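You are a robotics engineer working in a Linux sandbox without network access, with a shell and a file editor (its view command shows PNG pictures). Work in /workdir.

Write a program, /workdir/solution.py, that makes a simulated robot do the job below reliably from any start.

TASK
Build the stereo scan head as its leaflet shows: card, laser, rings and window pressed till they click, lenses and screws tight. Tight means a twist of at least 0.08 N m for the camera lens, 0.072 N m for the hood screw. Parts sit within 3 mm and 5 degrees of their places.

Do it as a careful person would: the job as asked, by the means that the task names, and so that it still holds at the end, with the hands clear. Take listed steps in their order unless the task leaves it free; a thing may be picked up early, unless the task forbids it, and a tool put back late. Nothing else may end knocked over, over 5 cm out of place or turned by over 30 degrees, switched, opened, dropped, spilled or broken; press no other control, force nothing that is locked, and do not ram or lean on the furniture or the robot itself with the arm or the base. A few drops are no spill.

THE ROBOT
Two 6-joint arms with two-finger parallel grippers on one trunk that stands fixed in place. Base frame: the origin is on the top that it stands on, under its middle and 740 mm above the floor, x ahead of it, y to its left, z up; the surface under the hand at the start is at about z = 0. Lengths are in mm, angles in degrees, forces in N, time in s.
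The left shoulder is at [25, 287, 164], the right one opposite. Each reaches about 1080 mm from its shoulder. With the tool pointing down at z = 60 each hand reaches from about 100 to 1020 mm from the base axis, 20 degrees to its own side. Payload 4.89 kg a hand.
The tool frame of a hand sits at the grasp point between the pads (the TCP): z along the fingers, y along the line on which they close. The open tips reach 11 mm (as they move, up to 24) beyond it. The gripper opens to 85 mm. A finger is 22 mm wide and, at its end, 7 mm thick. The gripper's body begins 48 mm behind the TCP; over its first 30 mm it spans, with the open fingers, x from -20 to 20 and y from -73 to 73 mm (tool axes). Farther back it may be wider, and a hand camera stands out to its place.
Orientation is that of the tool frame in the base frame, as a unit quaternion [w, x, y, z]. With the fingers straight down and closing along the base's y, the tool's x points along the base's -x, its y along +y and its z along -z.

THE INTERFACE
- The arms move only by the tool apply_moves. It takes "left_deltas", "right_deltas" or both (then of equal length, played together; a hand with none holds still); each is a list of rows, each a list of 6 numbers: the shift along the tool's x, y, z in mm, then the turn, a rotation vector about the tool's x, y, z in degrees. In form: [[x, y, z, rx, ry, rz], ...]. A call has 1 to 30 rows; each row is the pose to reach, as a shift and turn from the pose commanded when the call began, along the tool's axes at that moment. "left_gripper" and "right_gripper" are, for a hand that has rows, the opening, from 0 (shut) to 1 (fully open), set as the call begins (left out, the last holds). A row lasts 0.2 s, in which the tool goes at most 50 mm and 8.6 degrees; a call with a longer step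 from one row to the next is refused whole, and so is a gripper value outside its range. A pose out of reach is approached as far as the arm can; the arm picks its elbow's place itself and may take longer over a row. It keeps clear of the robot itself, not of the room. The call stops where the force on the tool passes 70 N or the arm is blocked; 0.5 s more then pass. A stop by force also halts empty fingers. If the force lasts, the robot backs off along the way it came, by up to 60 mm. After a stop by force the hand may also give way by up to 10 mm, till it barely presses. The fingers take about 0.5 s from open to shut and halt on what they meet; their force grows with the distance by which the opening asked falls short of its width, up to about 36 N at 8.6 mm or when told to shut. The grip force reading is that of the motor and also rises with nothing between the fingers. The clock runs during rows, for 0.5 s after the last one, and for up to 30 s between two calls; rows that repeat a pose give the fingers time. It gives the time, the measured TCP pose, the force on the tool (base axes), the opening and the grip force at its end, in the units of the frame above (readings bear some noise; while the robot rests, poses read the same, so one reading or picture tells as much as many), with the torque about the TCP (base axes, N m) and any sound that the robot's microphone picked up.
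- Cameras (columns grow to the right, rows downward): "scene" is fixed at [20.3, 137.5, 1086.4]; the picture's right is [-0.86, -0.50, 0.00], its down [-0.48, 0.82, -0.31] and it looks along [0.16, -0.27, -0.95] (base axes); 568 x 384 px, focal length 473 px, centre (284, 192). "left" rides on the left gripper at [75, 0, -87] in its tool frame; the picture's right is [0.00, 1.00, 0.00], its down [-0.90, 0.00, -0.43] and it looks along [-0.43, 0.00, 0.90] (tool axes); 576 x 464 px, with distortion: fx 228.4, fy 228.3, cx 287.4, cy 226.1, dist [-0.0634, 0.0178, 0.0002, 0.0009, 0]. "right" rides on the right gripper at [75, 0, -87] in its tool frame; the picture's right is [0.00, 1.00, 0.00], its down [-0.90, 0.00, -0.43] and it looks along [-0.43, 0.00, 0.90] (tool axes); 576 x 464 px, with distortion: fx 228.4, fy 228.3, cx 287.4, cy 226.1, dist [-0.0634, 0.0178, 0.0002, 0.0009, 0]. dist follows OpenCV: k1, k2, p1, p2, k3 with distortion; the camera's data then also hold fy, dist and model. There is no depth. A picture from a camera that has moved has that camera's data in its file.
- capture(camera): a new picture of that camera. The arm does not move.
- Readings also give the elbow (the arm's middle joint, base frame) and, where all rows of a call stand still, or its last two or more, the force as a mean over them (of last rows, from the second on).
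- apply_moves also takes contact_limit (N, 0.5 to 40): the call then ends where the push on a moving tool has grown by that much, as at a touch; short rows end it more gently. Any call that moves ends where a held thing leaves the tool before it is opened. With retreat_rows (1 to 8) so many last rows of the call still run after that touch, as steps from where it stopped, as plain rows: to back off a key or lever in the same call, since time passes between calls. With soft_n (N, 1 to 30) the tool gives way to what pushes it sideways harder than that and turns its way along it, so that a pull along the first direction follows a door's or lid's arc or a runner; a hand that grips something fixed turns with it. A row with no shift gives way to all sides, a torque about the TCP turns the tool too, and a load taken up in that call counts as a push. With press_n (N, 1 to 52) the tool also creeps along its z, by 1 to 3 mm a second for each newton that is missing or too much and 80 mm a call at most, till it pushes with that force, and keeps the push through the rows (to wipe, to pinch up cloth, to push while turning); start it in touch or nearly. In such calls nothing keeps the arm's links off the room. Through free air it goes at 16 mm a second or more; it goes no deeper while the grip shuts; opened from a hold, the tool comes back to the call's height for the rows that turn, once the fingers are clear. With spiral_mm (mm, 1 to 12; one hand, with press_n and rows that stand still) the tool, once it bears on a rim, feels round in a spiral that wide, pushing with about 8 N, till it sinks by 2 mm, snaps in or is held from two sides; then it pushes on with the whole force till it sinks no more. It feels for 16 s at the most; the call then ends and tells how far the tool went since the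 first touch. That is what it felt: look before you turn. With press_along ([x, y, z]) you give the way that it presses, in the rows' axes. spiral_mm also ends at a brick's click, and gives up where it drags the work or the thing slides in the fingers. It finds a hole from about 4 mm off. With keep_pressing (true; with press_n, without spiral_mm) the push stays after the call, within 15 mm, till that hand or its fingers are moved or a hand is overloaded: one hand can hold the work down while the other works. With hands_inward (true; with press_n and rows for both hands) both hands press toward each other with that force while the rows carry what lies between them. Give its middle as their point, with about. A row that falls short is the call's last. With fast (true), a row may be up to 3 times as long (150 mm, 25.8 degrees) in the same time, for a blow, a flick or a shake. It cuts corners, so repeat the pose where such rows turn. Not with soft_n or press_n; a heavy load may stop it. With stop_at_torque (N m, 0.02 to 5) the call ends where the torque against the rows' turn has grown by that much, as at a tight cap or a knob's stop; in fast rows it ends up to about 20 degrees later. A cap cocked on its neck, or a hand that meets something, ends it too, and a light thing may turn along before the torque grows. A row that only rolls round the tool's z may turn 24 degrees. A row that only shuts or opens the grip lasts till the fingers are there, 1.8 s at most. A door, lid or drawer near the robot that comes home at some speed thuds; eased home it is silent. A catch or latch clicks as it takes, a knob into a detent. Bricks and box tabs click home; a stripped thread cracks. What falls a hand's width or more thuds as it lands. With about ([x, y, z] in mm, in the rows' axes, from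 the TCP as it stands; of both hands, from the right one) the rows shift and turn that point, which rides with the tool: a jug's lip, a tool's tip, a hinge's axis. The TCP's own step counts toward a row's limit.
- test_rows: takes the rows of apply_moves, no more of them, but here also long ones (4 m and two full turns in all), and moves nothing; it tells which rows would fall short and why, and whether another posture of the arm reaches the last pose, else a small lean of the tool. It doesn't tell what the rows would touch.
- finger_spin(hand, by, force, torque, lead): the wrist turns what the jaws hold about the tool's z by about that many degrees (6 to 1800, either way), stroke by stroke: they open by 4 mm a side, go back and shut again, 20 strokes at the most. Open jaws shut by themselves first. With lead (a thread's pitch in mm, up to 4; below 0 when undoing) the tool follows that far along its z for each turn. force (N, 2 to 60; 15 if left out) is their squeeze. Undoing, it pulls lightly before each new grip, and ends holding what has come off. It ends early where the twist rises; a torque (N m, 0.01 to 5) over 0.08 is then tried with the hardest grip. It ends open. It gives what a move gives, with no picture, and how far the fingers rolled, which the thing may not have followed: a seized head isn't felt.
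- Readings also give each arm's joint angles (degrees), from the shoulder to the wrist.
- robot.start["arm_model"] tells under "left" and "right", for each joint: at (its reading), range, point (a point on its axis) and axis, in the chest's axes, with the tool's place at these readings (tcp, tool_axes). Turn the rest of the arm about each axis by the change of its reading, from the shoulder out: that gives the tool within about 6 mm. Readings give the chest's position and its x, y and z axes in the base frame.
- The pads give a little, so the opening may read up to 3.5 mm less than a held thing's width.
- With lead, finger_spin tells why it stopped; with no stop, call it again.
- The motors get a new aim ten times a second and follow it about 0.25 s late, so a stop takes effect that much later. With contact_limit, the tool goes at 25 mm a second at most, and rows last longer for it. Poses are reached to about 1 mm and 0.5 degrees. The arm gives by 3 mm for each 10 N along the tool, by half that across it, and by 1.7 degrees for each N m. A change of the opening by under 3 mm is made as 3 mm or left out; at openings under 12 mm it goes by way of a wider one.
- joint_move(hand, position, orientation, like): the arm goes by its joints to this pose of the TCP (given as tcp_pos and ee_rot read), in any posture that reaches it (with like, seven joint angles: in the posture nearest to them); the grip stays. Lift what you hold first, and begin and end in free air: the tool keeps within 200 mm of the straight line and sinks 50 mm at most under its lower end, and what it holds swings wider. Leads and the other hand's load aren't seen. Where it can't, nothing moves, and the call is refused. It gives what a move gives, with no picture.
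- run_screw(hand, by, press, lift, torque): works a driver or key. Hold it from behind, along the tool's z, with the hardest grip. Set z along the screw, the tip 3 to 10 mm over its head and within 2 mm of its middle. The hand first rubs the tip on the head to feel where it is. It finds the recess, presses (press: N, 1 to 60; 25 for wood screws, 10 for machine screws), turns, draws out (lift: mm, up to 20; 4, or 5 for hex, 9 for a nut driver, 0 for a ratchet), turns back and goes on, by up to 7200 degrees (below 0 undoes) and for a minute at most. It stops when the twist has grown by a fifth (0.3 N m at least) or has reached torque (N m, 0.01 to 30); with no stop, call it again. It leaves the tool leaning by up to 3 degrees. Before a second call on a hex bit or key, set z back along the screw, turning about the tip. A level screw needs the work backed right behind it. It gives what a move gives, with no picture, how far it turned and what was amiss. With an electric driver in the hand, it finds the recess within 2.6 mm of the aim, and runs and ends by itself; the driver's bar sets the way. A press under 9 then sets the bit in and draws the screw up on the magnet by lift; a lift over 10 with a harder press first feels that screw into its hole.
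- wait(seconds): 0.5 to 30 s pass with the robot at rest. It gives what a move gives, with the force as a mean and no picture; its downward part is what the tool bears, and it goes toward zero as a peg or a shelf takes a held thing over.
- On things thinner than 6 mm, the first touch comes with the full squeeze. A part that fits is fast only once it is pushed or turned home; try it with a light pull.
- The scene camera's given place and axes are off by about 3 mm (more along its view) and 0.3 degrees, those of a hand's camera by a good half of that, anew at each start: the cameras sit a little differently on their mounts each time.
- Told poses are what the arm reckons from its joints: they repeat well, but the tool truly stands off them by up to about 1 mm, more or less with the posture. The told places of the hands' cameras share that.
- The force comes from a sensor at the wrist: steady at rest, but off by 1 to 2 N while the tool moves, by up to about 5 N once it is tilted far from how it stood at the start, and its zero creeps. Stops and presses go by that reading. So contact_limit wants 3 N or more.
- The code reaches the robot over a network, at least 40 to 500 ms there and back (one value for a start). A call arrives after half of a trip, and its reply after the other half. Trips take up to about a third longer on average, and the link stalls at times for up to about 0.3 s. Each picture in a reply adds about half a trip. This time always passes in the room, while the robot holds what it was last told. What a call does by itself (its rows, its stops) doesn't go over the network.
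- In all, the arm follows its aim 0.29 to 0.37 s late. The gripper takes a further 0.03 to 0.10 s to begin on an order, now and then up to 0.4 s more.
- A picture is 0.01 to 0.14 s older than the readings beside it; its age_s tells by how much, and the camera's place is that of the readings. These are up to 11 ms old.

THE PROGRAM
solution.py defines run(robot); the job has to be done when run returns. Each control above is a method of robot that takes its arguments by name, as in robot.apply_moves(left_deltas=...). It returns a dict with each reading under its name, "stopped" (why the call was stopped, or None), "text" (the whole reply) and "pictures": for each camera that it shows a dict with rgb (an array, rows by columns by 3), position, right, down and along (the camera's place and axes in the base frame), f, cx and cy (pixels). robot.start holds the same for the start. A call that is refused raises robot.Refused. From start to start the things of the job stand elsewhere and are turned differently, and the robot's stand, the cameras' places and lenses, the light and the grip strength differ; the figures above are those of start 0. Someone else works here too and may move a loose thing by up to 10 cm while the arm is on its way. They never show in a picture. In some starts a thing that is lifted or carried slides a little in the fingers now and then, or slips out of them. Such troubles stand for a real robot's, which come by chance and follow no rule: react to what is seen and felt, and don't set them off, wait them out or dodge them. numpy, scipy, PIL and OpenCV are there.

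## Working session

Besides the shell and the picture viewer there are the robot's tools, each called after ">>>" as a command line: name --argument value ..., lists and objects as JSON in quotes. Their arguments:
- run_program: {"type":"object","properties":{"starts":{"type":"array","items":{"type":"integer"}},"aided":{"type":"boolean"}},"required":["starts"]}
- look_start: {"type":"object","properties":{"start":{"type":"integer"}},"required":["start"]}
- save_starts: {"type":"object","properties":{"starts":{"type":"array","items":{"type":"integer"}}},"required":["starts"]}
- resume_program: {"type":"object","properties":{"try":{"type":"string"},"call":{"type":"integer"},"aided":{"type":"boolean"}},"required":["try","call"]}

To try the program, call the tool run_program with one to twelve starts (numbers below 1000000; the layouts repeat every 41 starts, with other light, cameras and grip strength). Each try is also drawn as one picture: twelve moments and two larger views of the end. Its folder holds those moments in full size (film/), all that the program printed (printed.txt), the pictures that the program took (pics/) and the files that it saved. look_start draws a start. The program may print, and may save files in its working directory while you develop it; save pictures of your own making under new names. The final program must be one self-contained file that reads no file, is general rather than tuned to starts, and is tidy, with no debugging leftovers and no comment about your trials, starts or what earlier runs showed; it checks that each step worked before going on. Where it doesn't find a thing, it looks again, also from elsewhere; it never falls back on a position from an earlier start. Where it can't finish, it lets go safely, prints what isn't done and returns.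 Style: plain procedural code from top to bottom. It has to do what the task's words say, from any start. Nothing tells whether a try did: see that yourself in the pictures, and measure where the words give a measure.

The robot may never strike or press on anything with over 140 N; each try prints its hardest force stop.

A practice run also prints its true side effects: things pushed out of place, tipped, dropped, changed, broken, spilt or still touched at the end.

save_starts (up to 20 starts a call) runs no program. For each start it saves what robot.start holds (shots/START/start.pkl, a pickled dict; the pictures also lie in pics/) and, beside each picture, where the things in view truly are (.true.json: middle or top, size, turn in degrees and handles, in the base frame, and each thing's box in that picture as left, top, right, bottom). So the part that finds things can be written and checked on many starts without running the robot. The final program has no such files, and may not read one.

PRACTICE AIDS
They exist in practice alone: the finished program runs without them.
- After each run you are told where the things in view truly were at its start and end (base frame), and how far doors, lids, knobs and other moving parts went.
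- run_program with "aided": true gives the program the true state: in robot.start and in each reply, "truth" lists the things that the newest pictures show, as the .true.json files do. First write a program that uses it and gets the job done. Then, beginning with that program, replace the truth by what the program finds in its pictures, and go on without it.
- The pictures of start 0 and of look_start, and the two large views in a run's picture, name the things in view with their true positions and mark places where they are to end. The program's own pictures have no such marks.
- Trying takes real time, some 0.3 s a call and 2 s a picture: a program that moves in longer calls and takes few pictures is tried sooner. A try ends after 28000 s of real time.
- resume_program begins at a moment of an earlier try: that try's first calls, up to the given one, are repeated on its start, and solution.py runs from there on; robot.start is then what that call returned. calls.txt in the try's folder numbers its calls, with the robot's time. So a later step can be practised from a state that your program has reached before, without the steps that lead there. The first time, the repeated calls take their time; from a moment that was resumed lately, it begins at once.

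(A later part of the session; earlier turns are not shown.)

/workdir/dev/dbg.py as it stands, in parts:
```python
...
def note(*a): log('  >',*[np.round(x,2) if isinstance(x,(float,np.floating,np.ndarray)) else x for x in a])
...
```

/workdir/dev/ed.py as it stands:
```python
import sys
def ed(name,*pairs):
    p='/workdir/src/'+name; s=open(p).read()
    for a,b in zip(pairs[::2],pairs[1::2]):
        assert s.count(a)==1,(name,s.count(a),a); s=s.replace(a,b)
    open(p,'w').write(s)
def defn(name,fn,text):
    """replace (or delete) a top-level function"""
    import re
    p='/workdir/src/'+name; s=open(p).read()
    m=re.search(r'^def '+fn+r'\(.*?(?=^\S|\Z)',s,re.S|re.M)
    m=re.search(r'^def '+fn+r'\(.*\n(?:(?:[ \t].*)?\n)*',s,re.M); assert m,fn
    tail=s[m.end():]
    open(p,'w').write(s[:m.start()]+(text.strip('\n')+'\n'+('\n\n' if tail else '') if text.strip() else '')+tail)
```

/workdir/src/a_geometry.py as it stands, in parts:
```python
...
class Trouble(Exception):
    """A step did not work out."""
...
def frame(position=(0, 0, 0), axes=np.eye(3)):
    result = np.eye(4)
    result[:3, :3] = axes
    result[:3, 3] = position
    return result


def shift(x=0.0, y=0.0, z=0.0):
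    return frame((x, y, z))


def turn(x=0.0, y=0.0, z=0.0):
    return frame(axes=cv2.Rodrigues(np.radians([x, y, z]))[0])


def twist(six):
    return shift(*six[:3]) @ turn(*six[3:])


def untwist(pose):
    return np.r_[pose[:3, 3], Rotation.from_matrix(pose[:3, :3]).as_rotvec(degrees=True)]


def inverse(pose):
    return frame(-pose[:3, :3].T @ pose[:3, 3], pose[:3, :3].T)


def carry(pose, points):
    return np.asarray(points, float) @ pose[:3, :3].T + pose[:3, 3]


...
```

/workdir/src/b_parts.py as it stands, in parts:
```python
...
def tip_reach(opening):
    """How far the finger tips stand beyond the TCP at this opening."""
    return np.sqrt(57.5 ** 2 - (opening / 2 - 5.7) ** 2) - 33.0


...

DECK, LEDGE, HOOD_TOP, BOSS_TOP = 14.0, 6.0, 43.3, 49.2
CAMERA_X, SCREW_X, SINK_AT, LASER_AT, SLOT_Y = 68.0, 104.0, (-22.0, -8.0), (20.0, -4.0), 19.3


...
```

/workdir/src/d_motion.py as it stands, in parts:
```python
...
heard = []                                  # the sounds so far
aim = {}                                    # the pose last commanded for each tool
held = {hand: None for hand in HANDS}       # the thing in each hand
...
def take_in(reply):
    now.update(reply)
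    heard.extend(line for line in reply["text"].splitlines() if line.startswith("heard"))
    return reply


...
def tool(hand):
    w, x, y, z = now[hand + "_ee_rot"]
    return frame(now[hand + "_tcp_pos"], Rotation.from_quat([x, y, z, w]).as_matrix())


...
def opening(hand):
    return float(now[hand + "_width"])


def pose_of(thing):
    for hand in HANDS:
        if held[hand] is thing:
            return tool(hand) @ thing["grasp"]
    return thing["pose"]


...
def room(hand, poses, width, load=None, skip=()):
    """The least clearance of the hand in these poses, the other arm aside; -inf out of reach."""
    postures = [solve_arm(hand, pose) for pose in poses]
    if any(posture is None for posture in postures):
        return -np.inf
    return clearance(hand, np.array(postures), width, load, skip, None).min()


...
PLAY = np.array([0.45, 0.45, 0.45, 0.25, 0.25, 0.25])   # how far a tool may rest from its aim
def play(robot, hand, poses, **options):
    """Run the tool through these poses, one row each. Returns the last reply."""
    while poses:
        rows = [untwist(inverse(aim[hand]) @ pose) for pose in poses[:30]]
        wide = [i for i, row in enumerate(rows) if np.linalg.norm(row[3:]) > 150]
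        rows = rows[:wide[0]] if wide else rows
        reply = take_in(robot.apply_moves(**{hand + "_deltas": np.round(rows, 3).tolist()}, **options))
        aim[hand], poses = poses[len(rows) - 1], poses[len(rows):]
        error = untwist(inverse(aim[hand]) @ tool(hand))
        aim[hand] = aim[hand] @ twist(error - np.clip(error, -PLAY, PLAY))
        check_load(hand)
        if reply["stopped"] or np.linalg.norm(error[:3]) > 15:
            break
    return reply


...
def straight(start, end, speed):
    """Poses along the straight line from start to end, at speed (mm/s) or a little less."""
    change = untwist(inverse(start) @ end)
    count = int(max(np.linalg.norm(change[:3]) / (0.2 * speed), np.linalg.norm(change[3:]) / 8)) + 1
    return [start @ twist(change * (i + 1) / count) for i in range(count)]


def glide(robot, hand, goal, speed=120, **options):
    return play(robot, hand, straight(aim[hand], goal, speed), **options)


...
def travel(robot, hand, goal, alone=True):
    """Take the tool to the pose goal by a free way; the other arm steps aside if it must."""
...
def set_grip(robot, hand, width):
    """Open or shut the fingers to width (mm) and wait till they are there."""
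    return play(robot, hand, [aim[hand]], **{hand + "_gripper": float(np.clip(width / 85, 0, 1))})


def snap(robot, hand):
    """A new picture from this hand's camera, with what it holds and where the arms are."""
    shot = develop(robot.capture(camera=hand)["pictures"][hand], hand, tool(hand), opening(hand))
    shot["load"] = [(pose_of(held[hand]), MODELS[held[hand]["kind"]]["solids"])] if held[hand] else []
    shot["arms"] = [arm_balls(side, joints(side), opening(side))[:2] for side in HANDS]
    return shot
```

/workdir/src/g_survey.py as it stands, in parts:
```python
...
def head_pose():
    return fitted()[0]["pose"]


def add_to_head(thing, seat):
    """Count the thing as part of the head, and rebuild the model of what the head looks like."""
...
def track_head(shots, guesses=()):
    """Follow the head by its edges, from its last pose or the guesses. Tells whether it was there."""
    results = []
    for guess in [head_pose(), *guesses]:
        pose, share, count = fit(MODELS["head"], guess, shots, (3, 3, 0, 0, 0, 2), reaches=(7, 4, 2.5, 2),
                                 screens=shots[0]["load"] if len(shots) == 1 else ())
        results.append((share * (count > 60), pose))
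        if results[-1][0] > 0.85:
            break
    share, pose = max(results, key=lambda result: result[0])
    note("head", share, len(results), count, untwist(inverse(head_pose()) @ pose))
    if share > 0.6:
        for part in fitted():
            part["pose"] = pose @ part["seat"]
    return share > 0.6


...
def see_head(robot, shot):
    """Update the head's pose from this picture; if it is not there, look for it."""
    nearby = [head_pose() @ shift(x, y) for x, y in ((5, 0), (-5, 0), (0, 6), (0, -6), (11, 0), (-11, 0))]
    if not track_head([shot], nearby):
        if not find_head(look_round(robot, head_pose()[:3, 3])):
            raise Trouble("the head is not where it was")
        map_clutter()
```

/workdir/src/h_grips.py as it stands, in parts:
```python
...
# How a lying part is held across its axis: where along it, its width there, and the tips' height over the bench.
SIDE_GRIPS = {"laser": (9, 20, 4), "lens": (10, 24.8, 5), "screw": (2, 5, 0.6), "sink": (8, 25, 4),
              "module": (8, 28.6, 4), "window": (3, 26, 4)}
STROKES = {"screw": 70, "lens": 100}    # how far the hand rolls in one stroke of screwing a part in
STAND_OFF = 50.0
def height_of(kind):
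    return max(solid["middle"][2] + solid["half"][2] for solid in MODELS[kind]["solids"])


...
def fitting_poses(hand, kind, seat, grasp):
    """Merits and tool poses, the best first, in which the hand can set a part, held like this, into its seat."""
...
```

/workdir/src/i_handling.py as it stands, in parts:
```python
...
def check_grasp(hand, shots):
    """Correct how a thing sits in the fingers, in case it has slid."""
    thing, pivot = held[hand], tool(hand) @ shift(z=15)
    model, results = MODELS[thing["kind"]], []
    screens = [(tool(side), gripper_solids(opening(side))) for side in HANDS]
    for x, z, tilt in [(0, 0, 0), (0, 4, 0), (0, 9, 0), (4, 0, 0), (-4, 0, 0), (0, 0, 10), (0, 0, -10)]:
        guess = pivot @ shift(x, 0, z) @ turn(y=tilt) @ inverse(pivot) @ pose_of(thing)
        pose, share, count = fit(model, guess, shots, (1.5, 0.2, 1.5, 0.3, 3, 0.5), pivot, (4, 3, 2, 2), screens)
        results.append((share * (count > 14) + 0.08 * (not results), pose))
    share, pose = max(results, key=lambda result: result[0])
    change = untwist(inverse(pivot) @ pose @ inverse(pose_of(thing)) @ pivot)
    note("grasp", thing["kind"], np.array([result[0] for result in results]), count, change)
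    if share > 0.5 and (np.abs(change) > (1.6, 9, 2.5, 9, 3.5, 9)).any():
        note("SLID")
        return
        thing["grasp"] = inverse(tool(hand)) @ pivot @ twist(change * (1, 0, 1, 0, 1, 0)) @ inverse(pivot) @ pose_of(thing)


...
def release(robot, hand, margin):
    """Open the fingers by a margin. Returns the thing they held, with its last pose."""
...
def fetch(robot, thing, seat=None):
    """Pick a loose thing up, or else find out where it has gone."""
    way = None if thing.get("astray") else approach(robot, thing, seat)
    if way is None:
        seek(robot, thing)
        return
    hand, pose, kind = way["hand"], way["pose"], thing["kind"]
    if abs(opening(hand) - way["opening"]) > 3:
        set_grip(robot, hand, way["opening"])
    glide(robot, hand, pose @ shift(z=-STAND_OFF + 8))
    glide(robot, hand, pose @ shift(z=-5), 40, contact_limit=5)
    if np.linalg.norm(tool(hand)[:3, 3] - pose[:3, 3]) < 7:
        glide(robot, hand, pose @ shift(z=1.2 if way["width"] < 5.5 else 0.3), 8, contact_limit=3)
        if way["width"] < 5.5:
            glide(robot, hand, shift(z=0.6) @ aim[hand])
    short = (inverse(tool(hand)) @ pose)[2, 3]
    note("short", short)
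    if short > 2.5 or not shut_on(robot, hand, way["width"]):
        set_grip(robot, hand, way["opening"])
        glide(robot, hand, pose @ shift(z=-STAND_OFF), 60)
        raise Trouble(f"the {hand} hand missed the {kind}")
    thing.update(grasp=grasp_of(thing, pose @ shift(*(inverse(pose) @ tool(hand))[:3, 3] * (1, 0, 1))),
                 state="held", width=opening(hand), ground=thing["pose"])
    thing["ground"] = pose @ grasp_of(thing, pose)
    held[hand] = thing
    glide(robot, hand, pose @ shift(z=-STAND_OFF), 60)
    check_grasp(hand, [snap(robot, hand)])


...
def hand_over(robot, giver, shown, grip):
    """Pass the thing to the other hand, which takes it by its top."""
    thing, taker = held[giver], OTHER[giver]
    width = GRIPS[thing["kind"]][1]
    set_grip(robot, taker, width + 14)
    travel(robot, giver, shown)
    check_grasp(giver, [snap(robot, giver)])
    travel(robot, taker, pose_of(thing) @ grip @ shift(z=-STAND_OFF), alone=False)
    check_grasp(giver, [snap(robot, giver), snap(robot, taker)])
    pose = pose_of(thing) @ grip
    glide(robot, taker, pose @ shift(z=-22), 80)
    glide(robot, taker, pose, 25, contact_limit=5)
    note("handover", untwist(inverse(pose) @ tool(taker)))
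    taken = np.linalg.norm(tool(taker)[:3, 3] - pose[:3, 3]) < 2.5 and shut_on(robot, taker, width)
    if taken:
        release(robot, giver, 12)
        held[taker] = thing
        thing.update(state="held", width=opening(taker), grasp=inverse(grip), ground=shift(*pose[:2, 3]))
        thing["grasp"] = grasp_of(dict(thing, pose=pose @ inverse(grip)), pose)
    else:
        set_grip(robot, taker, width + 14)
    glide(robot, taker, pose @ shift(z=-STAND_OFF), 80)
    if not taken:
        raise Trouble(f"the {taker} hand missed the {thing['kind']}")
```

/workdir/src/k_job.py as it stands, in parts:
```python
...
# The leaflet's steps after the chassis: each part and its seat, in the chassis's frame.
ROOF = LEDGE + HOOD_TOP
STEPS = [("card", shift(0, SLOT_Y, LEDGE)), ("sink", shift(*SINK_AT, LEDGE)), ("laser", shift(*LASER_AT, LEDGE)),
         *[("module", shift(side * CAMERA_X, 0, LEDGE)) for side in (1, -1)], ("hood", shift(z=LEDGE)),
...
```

View /workdir/v/a.png

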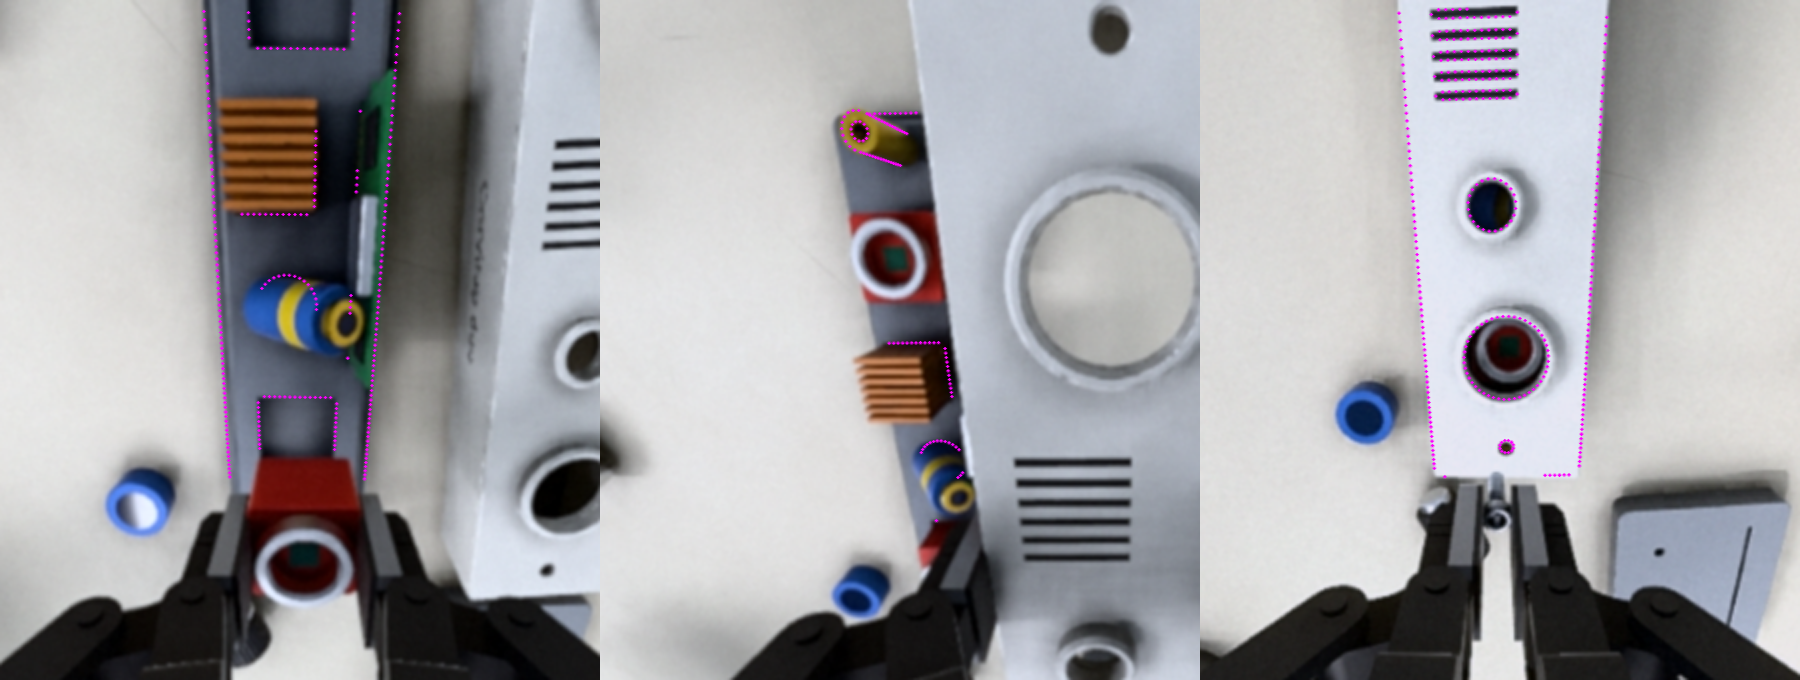

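```bash
cd /workdir && cat > src/j_fitting.py <<'EOF'


# ---------------------------------------------------------------- fitting a part

# How far above its seat a part enters the head, and how far above it a snap or a thread first bears.
ENTRIES = {"card": (8, 1.5), "sink": (8, 0), "laser": (8, 1.5), "module": (8, 0), "hood": (42, 0), "screw": (22, 4.7),
           "lens": (18, 3.2), "ring": (30, 1), "window": (6, 1)}
CLICKING = ("card", "laser", "ring", "window")
TWIST = {"screw": 0.11, "lens": 0.125}
# Spots round the expected one at which to try a part that lands on a rim; across the fingers it is surer.
PROBES = sorted(itertools.product(0.7 * np.arange(-4, 5), 0.65 * np.arange(-2, 3)),
                key=lambda spot: np.hypot(spot[0] / 1.5, spot[1]))[:27]


def clicked(since):
    return any(word in line for line in heard[since:] for word in ("snap", "click"))


def press(robot, hand, force):
    """Push along the tool with this force, then ease off again."""
    for rows, push in ((10, force), (6, 2)):
        play(robot, hand, [aim[hand]] * rows, press_n=push)
        aim[hand] = tool(hand)


def line_up(robot, hand, seat):
    """Bring the part over its seat and look at both. Returns the tool's pose at the seat, or None."""
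    thing, goal = held[hand], None
    kind = thing["kind"]
    rise = shift(z=ENTRIES[kind][0] + (38 if seat[2, 3] < DECK and kind != "hood" else 28))
    for _ in range(4):
        poses = [pose for _, pose in fitting_poses(hand, kind, seat, thing["grasp"])]
        near = [pose for pose in poses if goal is not None and np.abs(untwist(inverse(goal) @ pose)).max() < 6]
        if near or not poses:
            return near[0] if near else None
        goal = poses[0]
        hovers = [rise @ goal @ shift(y=aside) for aside in ((115, -115, 80, -80, 0) if kind == "hood" else (0,))]
        travel(robot, hand, max(hovers, key=lambda hover: min(room(hand, [hover], thing["width"], thing), 12)))
        shot = snap(robot, hand)
        check_grasp(hand, [shot])
        see_head(robot, shot)
    raise Trouble("the head does not keep still")


def feel_way_in(robot, hand, goal, short):
    """Lower the part; where it lands on a rim, lift it and try beside that spot. Tells whether it went in."""
    lag = (tool(hand)[:3, 3] - aim[hand][:3, 3]) * (1, 1, 0)
    for count, spot in enumerate(PROBES):
        target = goal @ shift(*spot)
        raised = shift(z=2.0 * (count > 0)) @ aim[hand]
        bottom = shift(-lag[0], -lag[1], -3) @ target
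        beside = shift(z=raised[2, 3] - bottom[2, 3]) @ bottom
        play(robot, hand, [raised, beside, beside, *straight(beside, bottom, 11)], contact_limit=3.5)
        lag += 0.6 * (tool(hand)[:3, 3] - target[:3, 3]) * (1, 1, 0)
        note("probe", np.array(spot), (inverse(goal) @ tool(hand))[:3, 3] * (1, 1, -1))
        if tool(hand)[2, 3] - goal[2, 3] < short:
            return True
    return False


def insert(robot, hand, goal):
    """Take the part down into its seat, and press it home if it has to click."""
    kind, since = held[hand]["kind"], len(heard)
    depth, bears = ENTRIES[kind]
    above = shift(z=depth + 14) @ goal
    if np.linalg.norm(tool(hand)[:3, 3] - above[:3, 3]) > 40:
        travel(robot, hand, shift(z=14) @ above)
    glide(robot, hand, above, 80)
    glide(robot, hand, shift(z={"hood": 11, "ring": 9}.get(kind, depth + 3)) @ goal, 15, contact_limit=4)
    if not feel_way_in(robot, hand, goal, bears + 2.8):
        glide(robot, hand, shift(z=14) @ above, 60)
        held[hand]["misfits"] = held[hand].get("misfits", 0) + 1
        raise Trouble(f"the {kind} does not go in")
    for force in (25, 34) if kind in CLICKING else ():
        if not clicked(since):
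            press(robot, hand, force)
            note("pressed", force, clicked(since), tool(hand)[:3, 3] - goal[:3, 3])


def feel_top(robot, hand, pose, top, width=0.0):
    """Set the finger tips down under pose. Returns by how much what they touch is higher than top."""
    level = frame((pose[0, 3], pose[1, 3], top + tip_reach(width)), pose[:3, :3])
    glide(robot, hand, shift(z=16) @ level, 80)
    set_grip(robot, hand, width)
    glide(robot, hand, shift(z=-7) @ level, 9, contact_limit=3)
    note("top", tool(hand)[2, 3] - level[2, 3])
    return tool(hand)[2, 3] - level[2, 3]


def stroke(robot, hand, pose, kind, first=False):
    """Roll the hand back, grip and turn the part on by one stroke. Returns why that ended early, if it did."""
    arc = STROKES[kind]
    if not first:
        roll = untwist(inverse(pose) @ aim[hand])[5]
        play(robot, hand, [pose @ turn(z=angle) for angle in np.linspace(roll, -arc / 2, int(abs(roll + arc / 2) / 20) + 2)[1:]])
    reply = take_in(robot.finger_spin(hand=hand, by=arc / 2 if first else arc, torque=TWIST[kind], lead=0.01))
    aim[hand] = pose @ turn(z=untwist(inverse(pose) @ tool(hand))[5])
    play(robot, hand, [aim[hand]]) if np.linalg.norm(tool(hand)[:3, 3] - pose[:3, 3]) > 0.9 else None
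    if reply["stopped"]:
        note("spin", reply["stopped"], untwist(inverse(pose) @ tool(hand)))
    return reply["stopped"]


def tighten(robot, hand, over, kind):
    """Turn the part under the hand in, till its twist has risen to what is asked. Tells whether it has."""
    pose, risen = over, 0
    for count in range(int((3400 if kind == "screw" else 1900) / STROKES[kind])):
        if kind == "screw" and (count == 0 or stop):
            feel_top(robot, hand, over, head_pose()[2, 3] + ROOF, 16)
            pose = frame(over[:3, 3] * (1, 1, 0) + (tool(hand)[2, 3] + 0.5) * UP, over[:3, :3])
        stop = stroke(robot, hand, pose, kind, kind == "lens" and count == 0)
        risen += "rose to the torque" in (stop or "")
        if risen == (2 if kind == "screw" else 1):
            note("strokes", count)
            return True
    return False


def fit_part(robot, hand, seat):
    """Set the part in this hand into its seat, make it fast and check that it is."""
    thing, since = held[hand], len(heard)
    kind = thing["kind"]
    goal = line_up(robot, hand, seat)
    if goal is None:
        return
    insert(robot, hand, goal)
    top = carry(head_pose() @ seat, (0, 0, height_of(kind)))[2]
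    over = frame(tool(hand)[:3, 3], goal[:3, :3])
    if kind == "lens":
        held[hand], thing["state"] = None, "loose"
    else:
        release(robot, hand, 7)
    fast = tighten(robot, hand, over, kind) if kind in TWIST else clicked(since) or kind not in CLICKING
    glide(robot, hand, shift(z=8) @ aim[hand], 40)
    excess = 0.0 if kind == "ring" else feel_top(robot, hand, over, top)
    glide(robot, hand, shift(z=STAND_OFF) @ aim[hand])
    note("fitted", kind, fast, excess)
    add_to_head(thing, seat)
    see_head(robot, snap(robot, hand))
EOF
python - <<'EOF'
exec(open('/workdir/dev/ed.py').read())
ed('d_motion.py','''        aim[hand] = aim[hand] @ twist(error - np.clip(error, -PLAY, PLAY))
''','''        aim[hand] = tool(hand) if reply["stopped"] else aim[hand] @ twist(error - np.clip(error, -PLAY, PLAY))
''')
ed('h_grips.py','"screw": (2, 5, 0.6)','"screw": (5, 5, 0)')
ed('i_handling.py','''        glide(robot, hand, pose @ shift(z=1.2 if way["width"] < 5.5 else 0.3), 8, contact_limit=3)
        if way["width"] < 5.5:
            glide(robot, hand, shift(z=0.6) @ aim[hand])
''','''        glide(robot, hand, pose @ shift(z=4 if way["width"] < 5.5 else 0.3), 7, contact_limit=3)
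''','''    if share > 0.5 and (np.abs(change) > (1.6, 9, 2.5, 9, 3.5, 9)).any():
        note("SLID")
        return
''','''    if thing.pop("passed", False):
        pose, share, count = fit(model, pose_of(thing), shots, (1.5, 0, 0, 0, 0, 0), pivot, (4, 3, 2, 2), screens)
        note("passed", share, untwist(inverse(pivot) @ pose @ inverse(pose_of(thing)) @ pivot))
        thing["grasp"] = inverse(tool(hand)) @ pose if share > 0.4 else thing["grasp"]
    elif share > 0.5 and (np.abs(change) > (1.6, 9, 2.5, 9, 3.5, 9)).any():
        note("SLID")
        return
''','''state="held", width=opening(taker), grasp''','''state="held", passed=True, width=opening(taker), grasp''')
ed('g_survey.py','''        results.append((share * (count > 60), pose))
        if results[-1][0] > 0.85:
            break''','''        results.append((share * (count > 60) + 0.06 * (not results), pose))
        if results[-1][0] > 0.9:
            break''')
ed('k_job.py','ROOF = LEDGE + HOOD_TOP\n','')
ed('b_parts.py','DECK, LEDGE, HOOD_TOP, BOSS_TOP = 14.0, 6.0, 43.3, 49.2\n','DECK, LEDGE, HOOD_TOP, BOSS_TOP = 14.0, 6.0, 43.3, 49.2\nROOF = LEDGE + HOOD_TOP\n')
EOF
cat > dev/sm <<'EOF'
#!/bin/bash
# short summary of a run: notes only.  usage: sm RUN [exclude-regex] [width]
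d=$(ls -d /workdir/runs/$1* | tail -1)
grep -E "^(  >|  TRUE|=====|.*STOP:[^s])" $d/log.txt | grep -Ev "> found|finger_spin|${2:-zzzz}" | sed 's/left_mean force[^|]*| right_mean force: \[[^]]*\]//; s/apply_moves //; s/_deltas//; s/  */ /g; s/ off in tool axes//' | cut -c1-${3:-150}
EOF
```

```text
(no output)
```

>>> run_program --starts '[8]' --aided true

```text
start 8: the program ran to its end; ended at 2787 s after 1168 calls; force stops 0; side effects: none; picture: runs/025_start8/film.png
truly, at the start (base frame, mm): scan head chassis middle [320.0, -96.0, 23.0], turned -91.0 degrees; copper heat sink middle [88.0, -236.0, 17.0], turned 144.0 degrees; camera module middle [248.0, 71.0, 18.0], turned -16.0 degrees; camera module middle [191.0, -19.0, 18.0], turned 64.0 degrees; scan head hood middle [405.0, -100.0, 25.0], turned -87.0 degrees; circuit card middle [435.0, -304.0, 22.0], turned -89.0 degrees; laser module middle [500.0, -240.0, 10.0], turned 157.0 degrees; camera lens middle [279.0, -256.0, 13.0], turned 112.0 degrees; camera lens middle [116.0, -101.0, 13.0], turned -50.0 degrees; hood screw middle [526.0, -360.0, 3.0], turned -134.0 degrees; lamp ring middle [535.0, 195.0, 6.0], turned -47.0 degrees; hood screw middle [511.0, -300.0, 3.0], turned -179.0 degrees; lamp ring middle [128.0, 69.0, 6.0], turned 146.0 degrees; laser window middle [246.0, -193.0, 8.0], turned -149.0 degrees; scan head leaflet middle [642.0, -100.0, 133.0], turned -90.0 degrees; cross screwdriver middle [496.0, -64.0, 15.0], turned -82.0 degrees
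truly, at the end (base frame, mm): scan head chassis middle [332.0, -102.0, 23.0], turned -88.0 degrees; camera module middle [330.0, -34.0, 24.0], turned 93.0 degrees; scan head hood middle [331.0, -101.0, 31.0], turned -88.0 degrees; camera lens middle [330.0, -34.0, 58.0], turned -178.0 degrees; camera lens middle [334.0, -170.0, 58.0], turned -179.0 degrees; hood screw middle [329.0, 2.0, 40.0], turned -171.0 degrees; lamp ring middle [334.0, -169.0, 55.0], turned -60.0 degrees; hood screw middle [335.0, -206.0, 40.0], turned 154.0 degrees; lamp ring middle [329.0, -33.0, 55.0], turned -15.0 degrees; laser window middle [328.0, -121.0, 57.0], turned 77.0 degrees; set-up leaflet middle [642.0, 470.0, 133.0], turned -90.0 degrees
the card does not go in
the card does not go in
the card does not go in
the laser does not go in
the laser does not go in
the laser does not go in
the laser does not go in
the laser does not go in
the laser does not go in
the module does not go in
the hood does not go in
the hood does not go in
```

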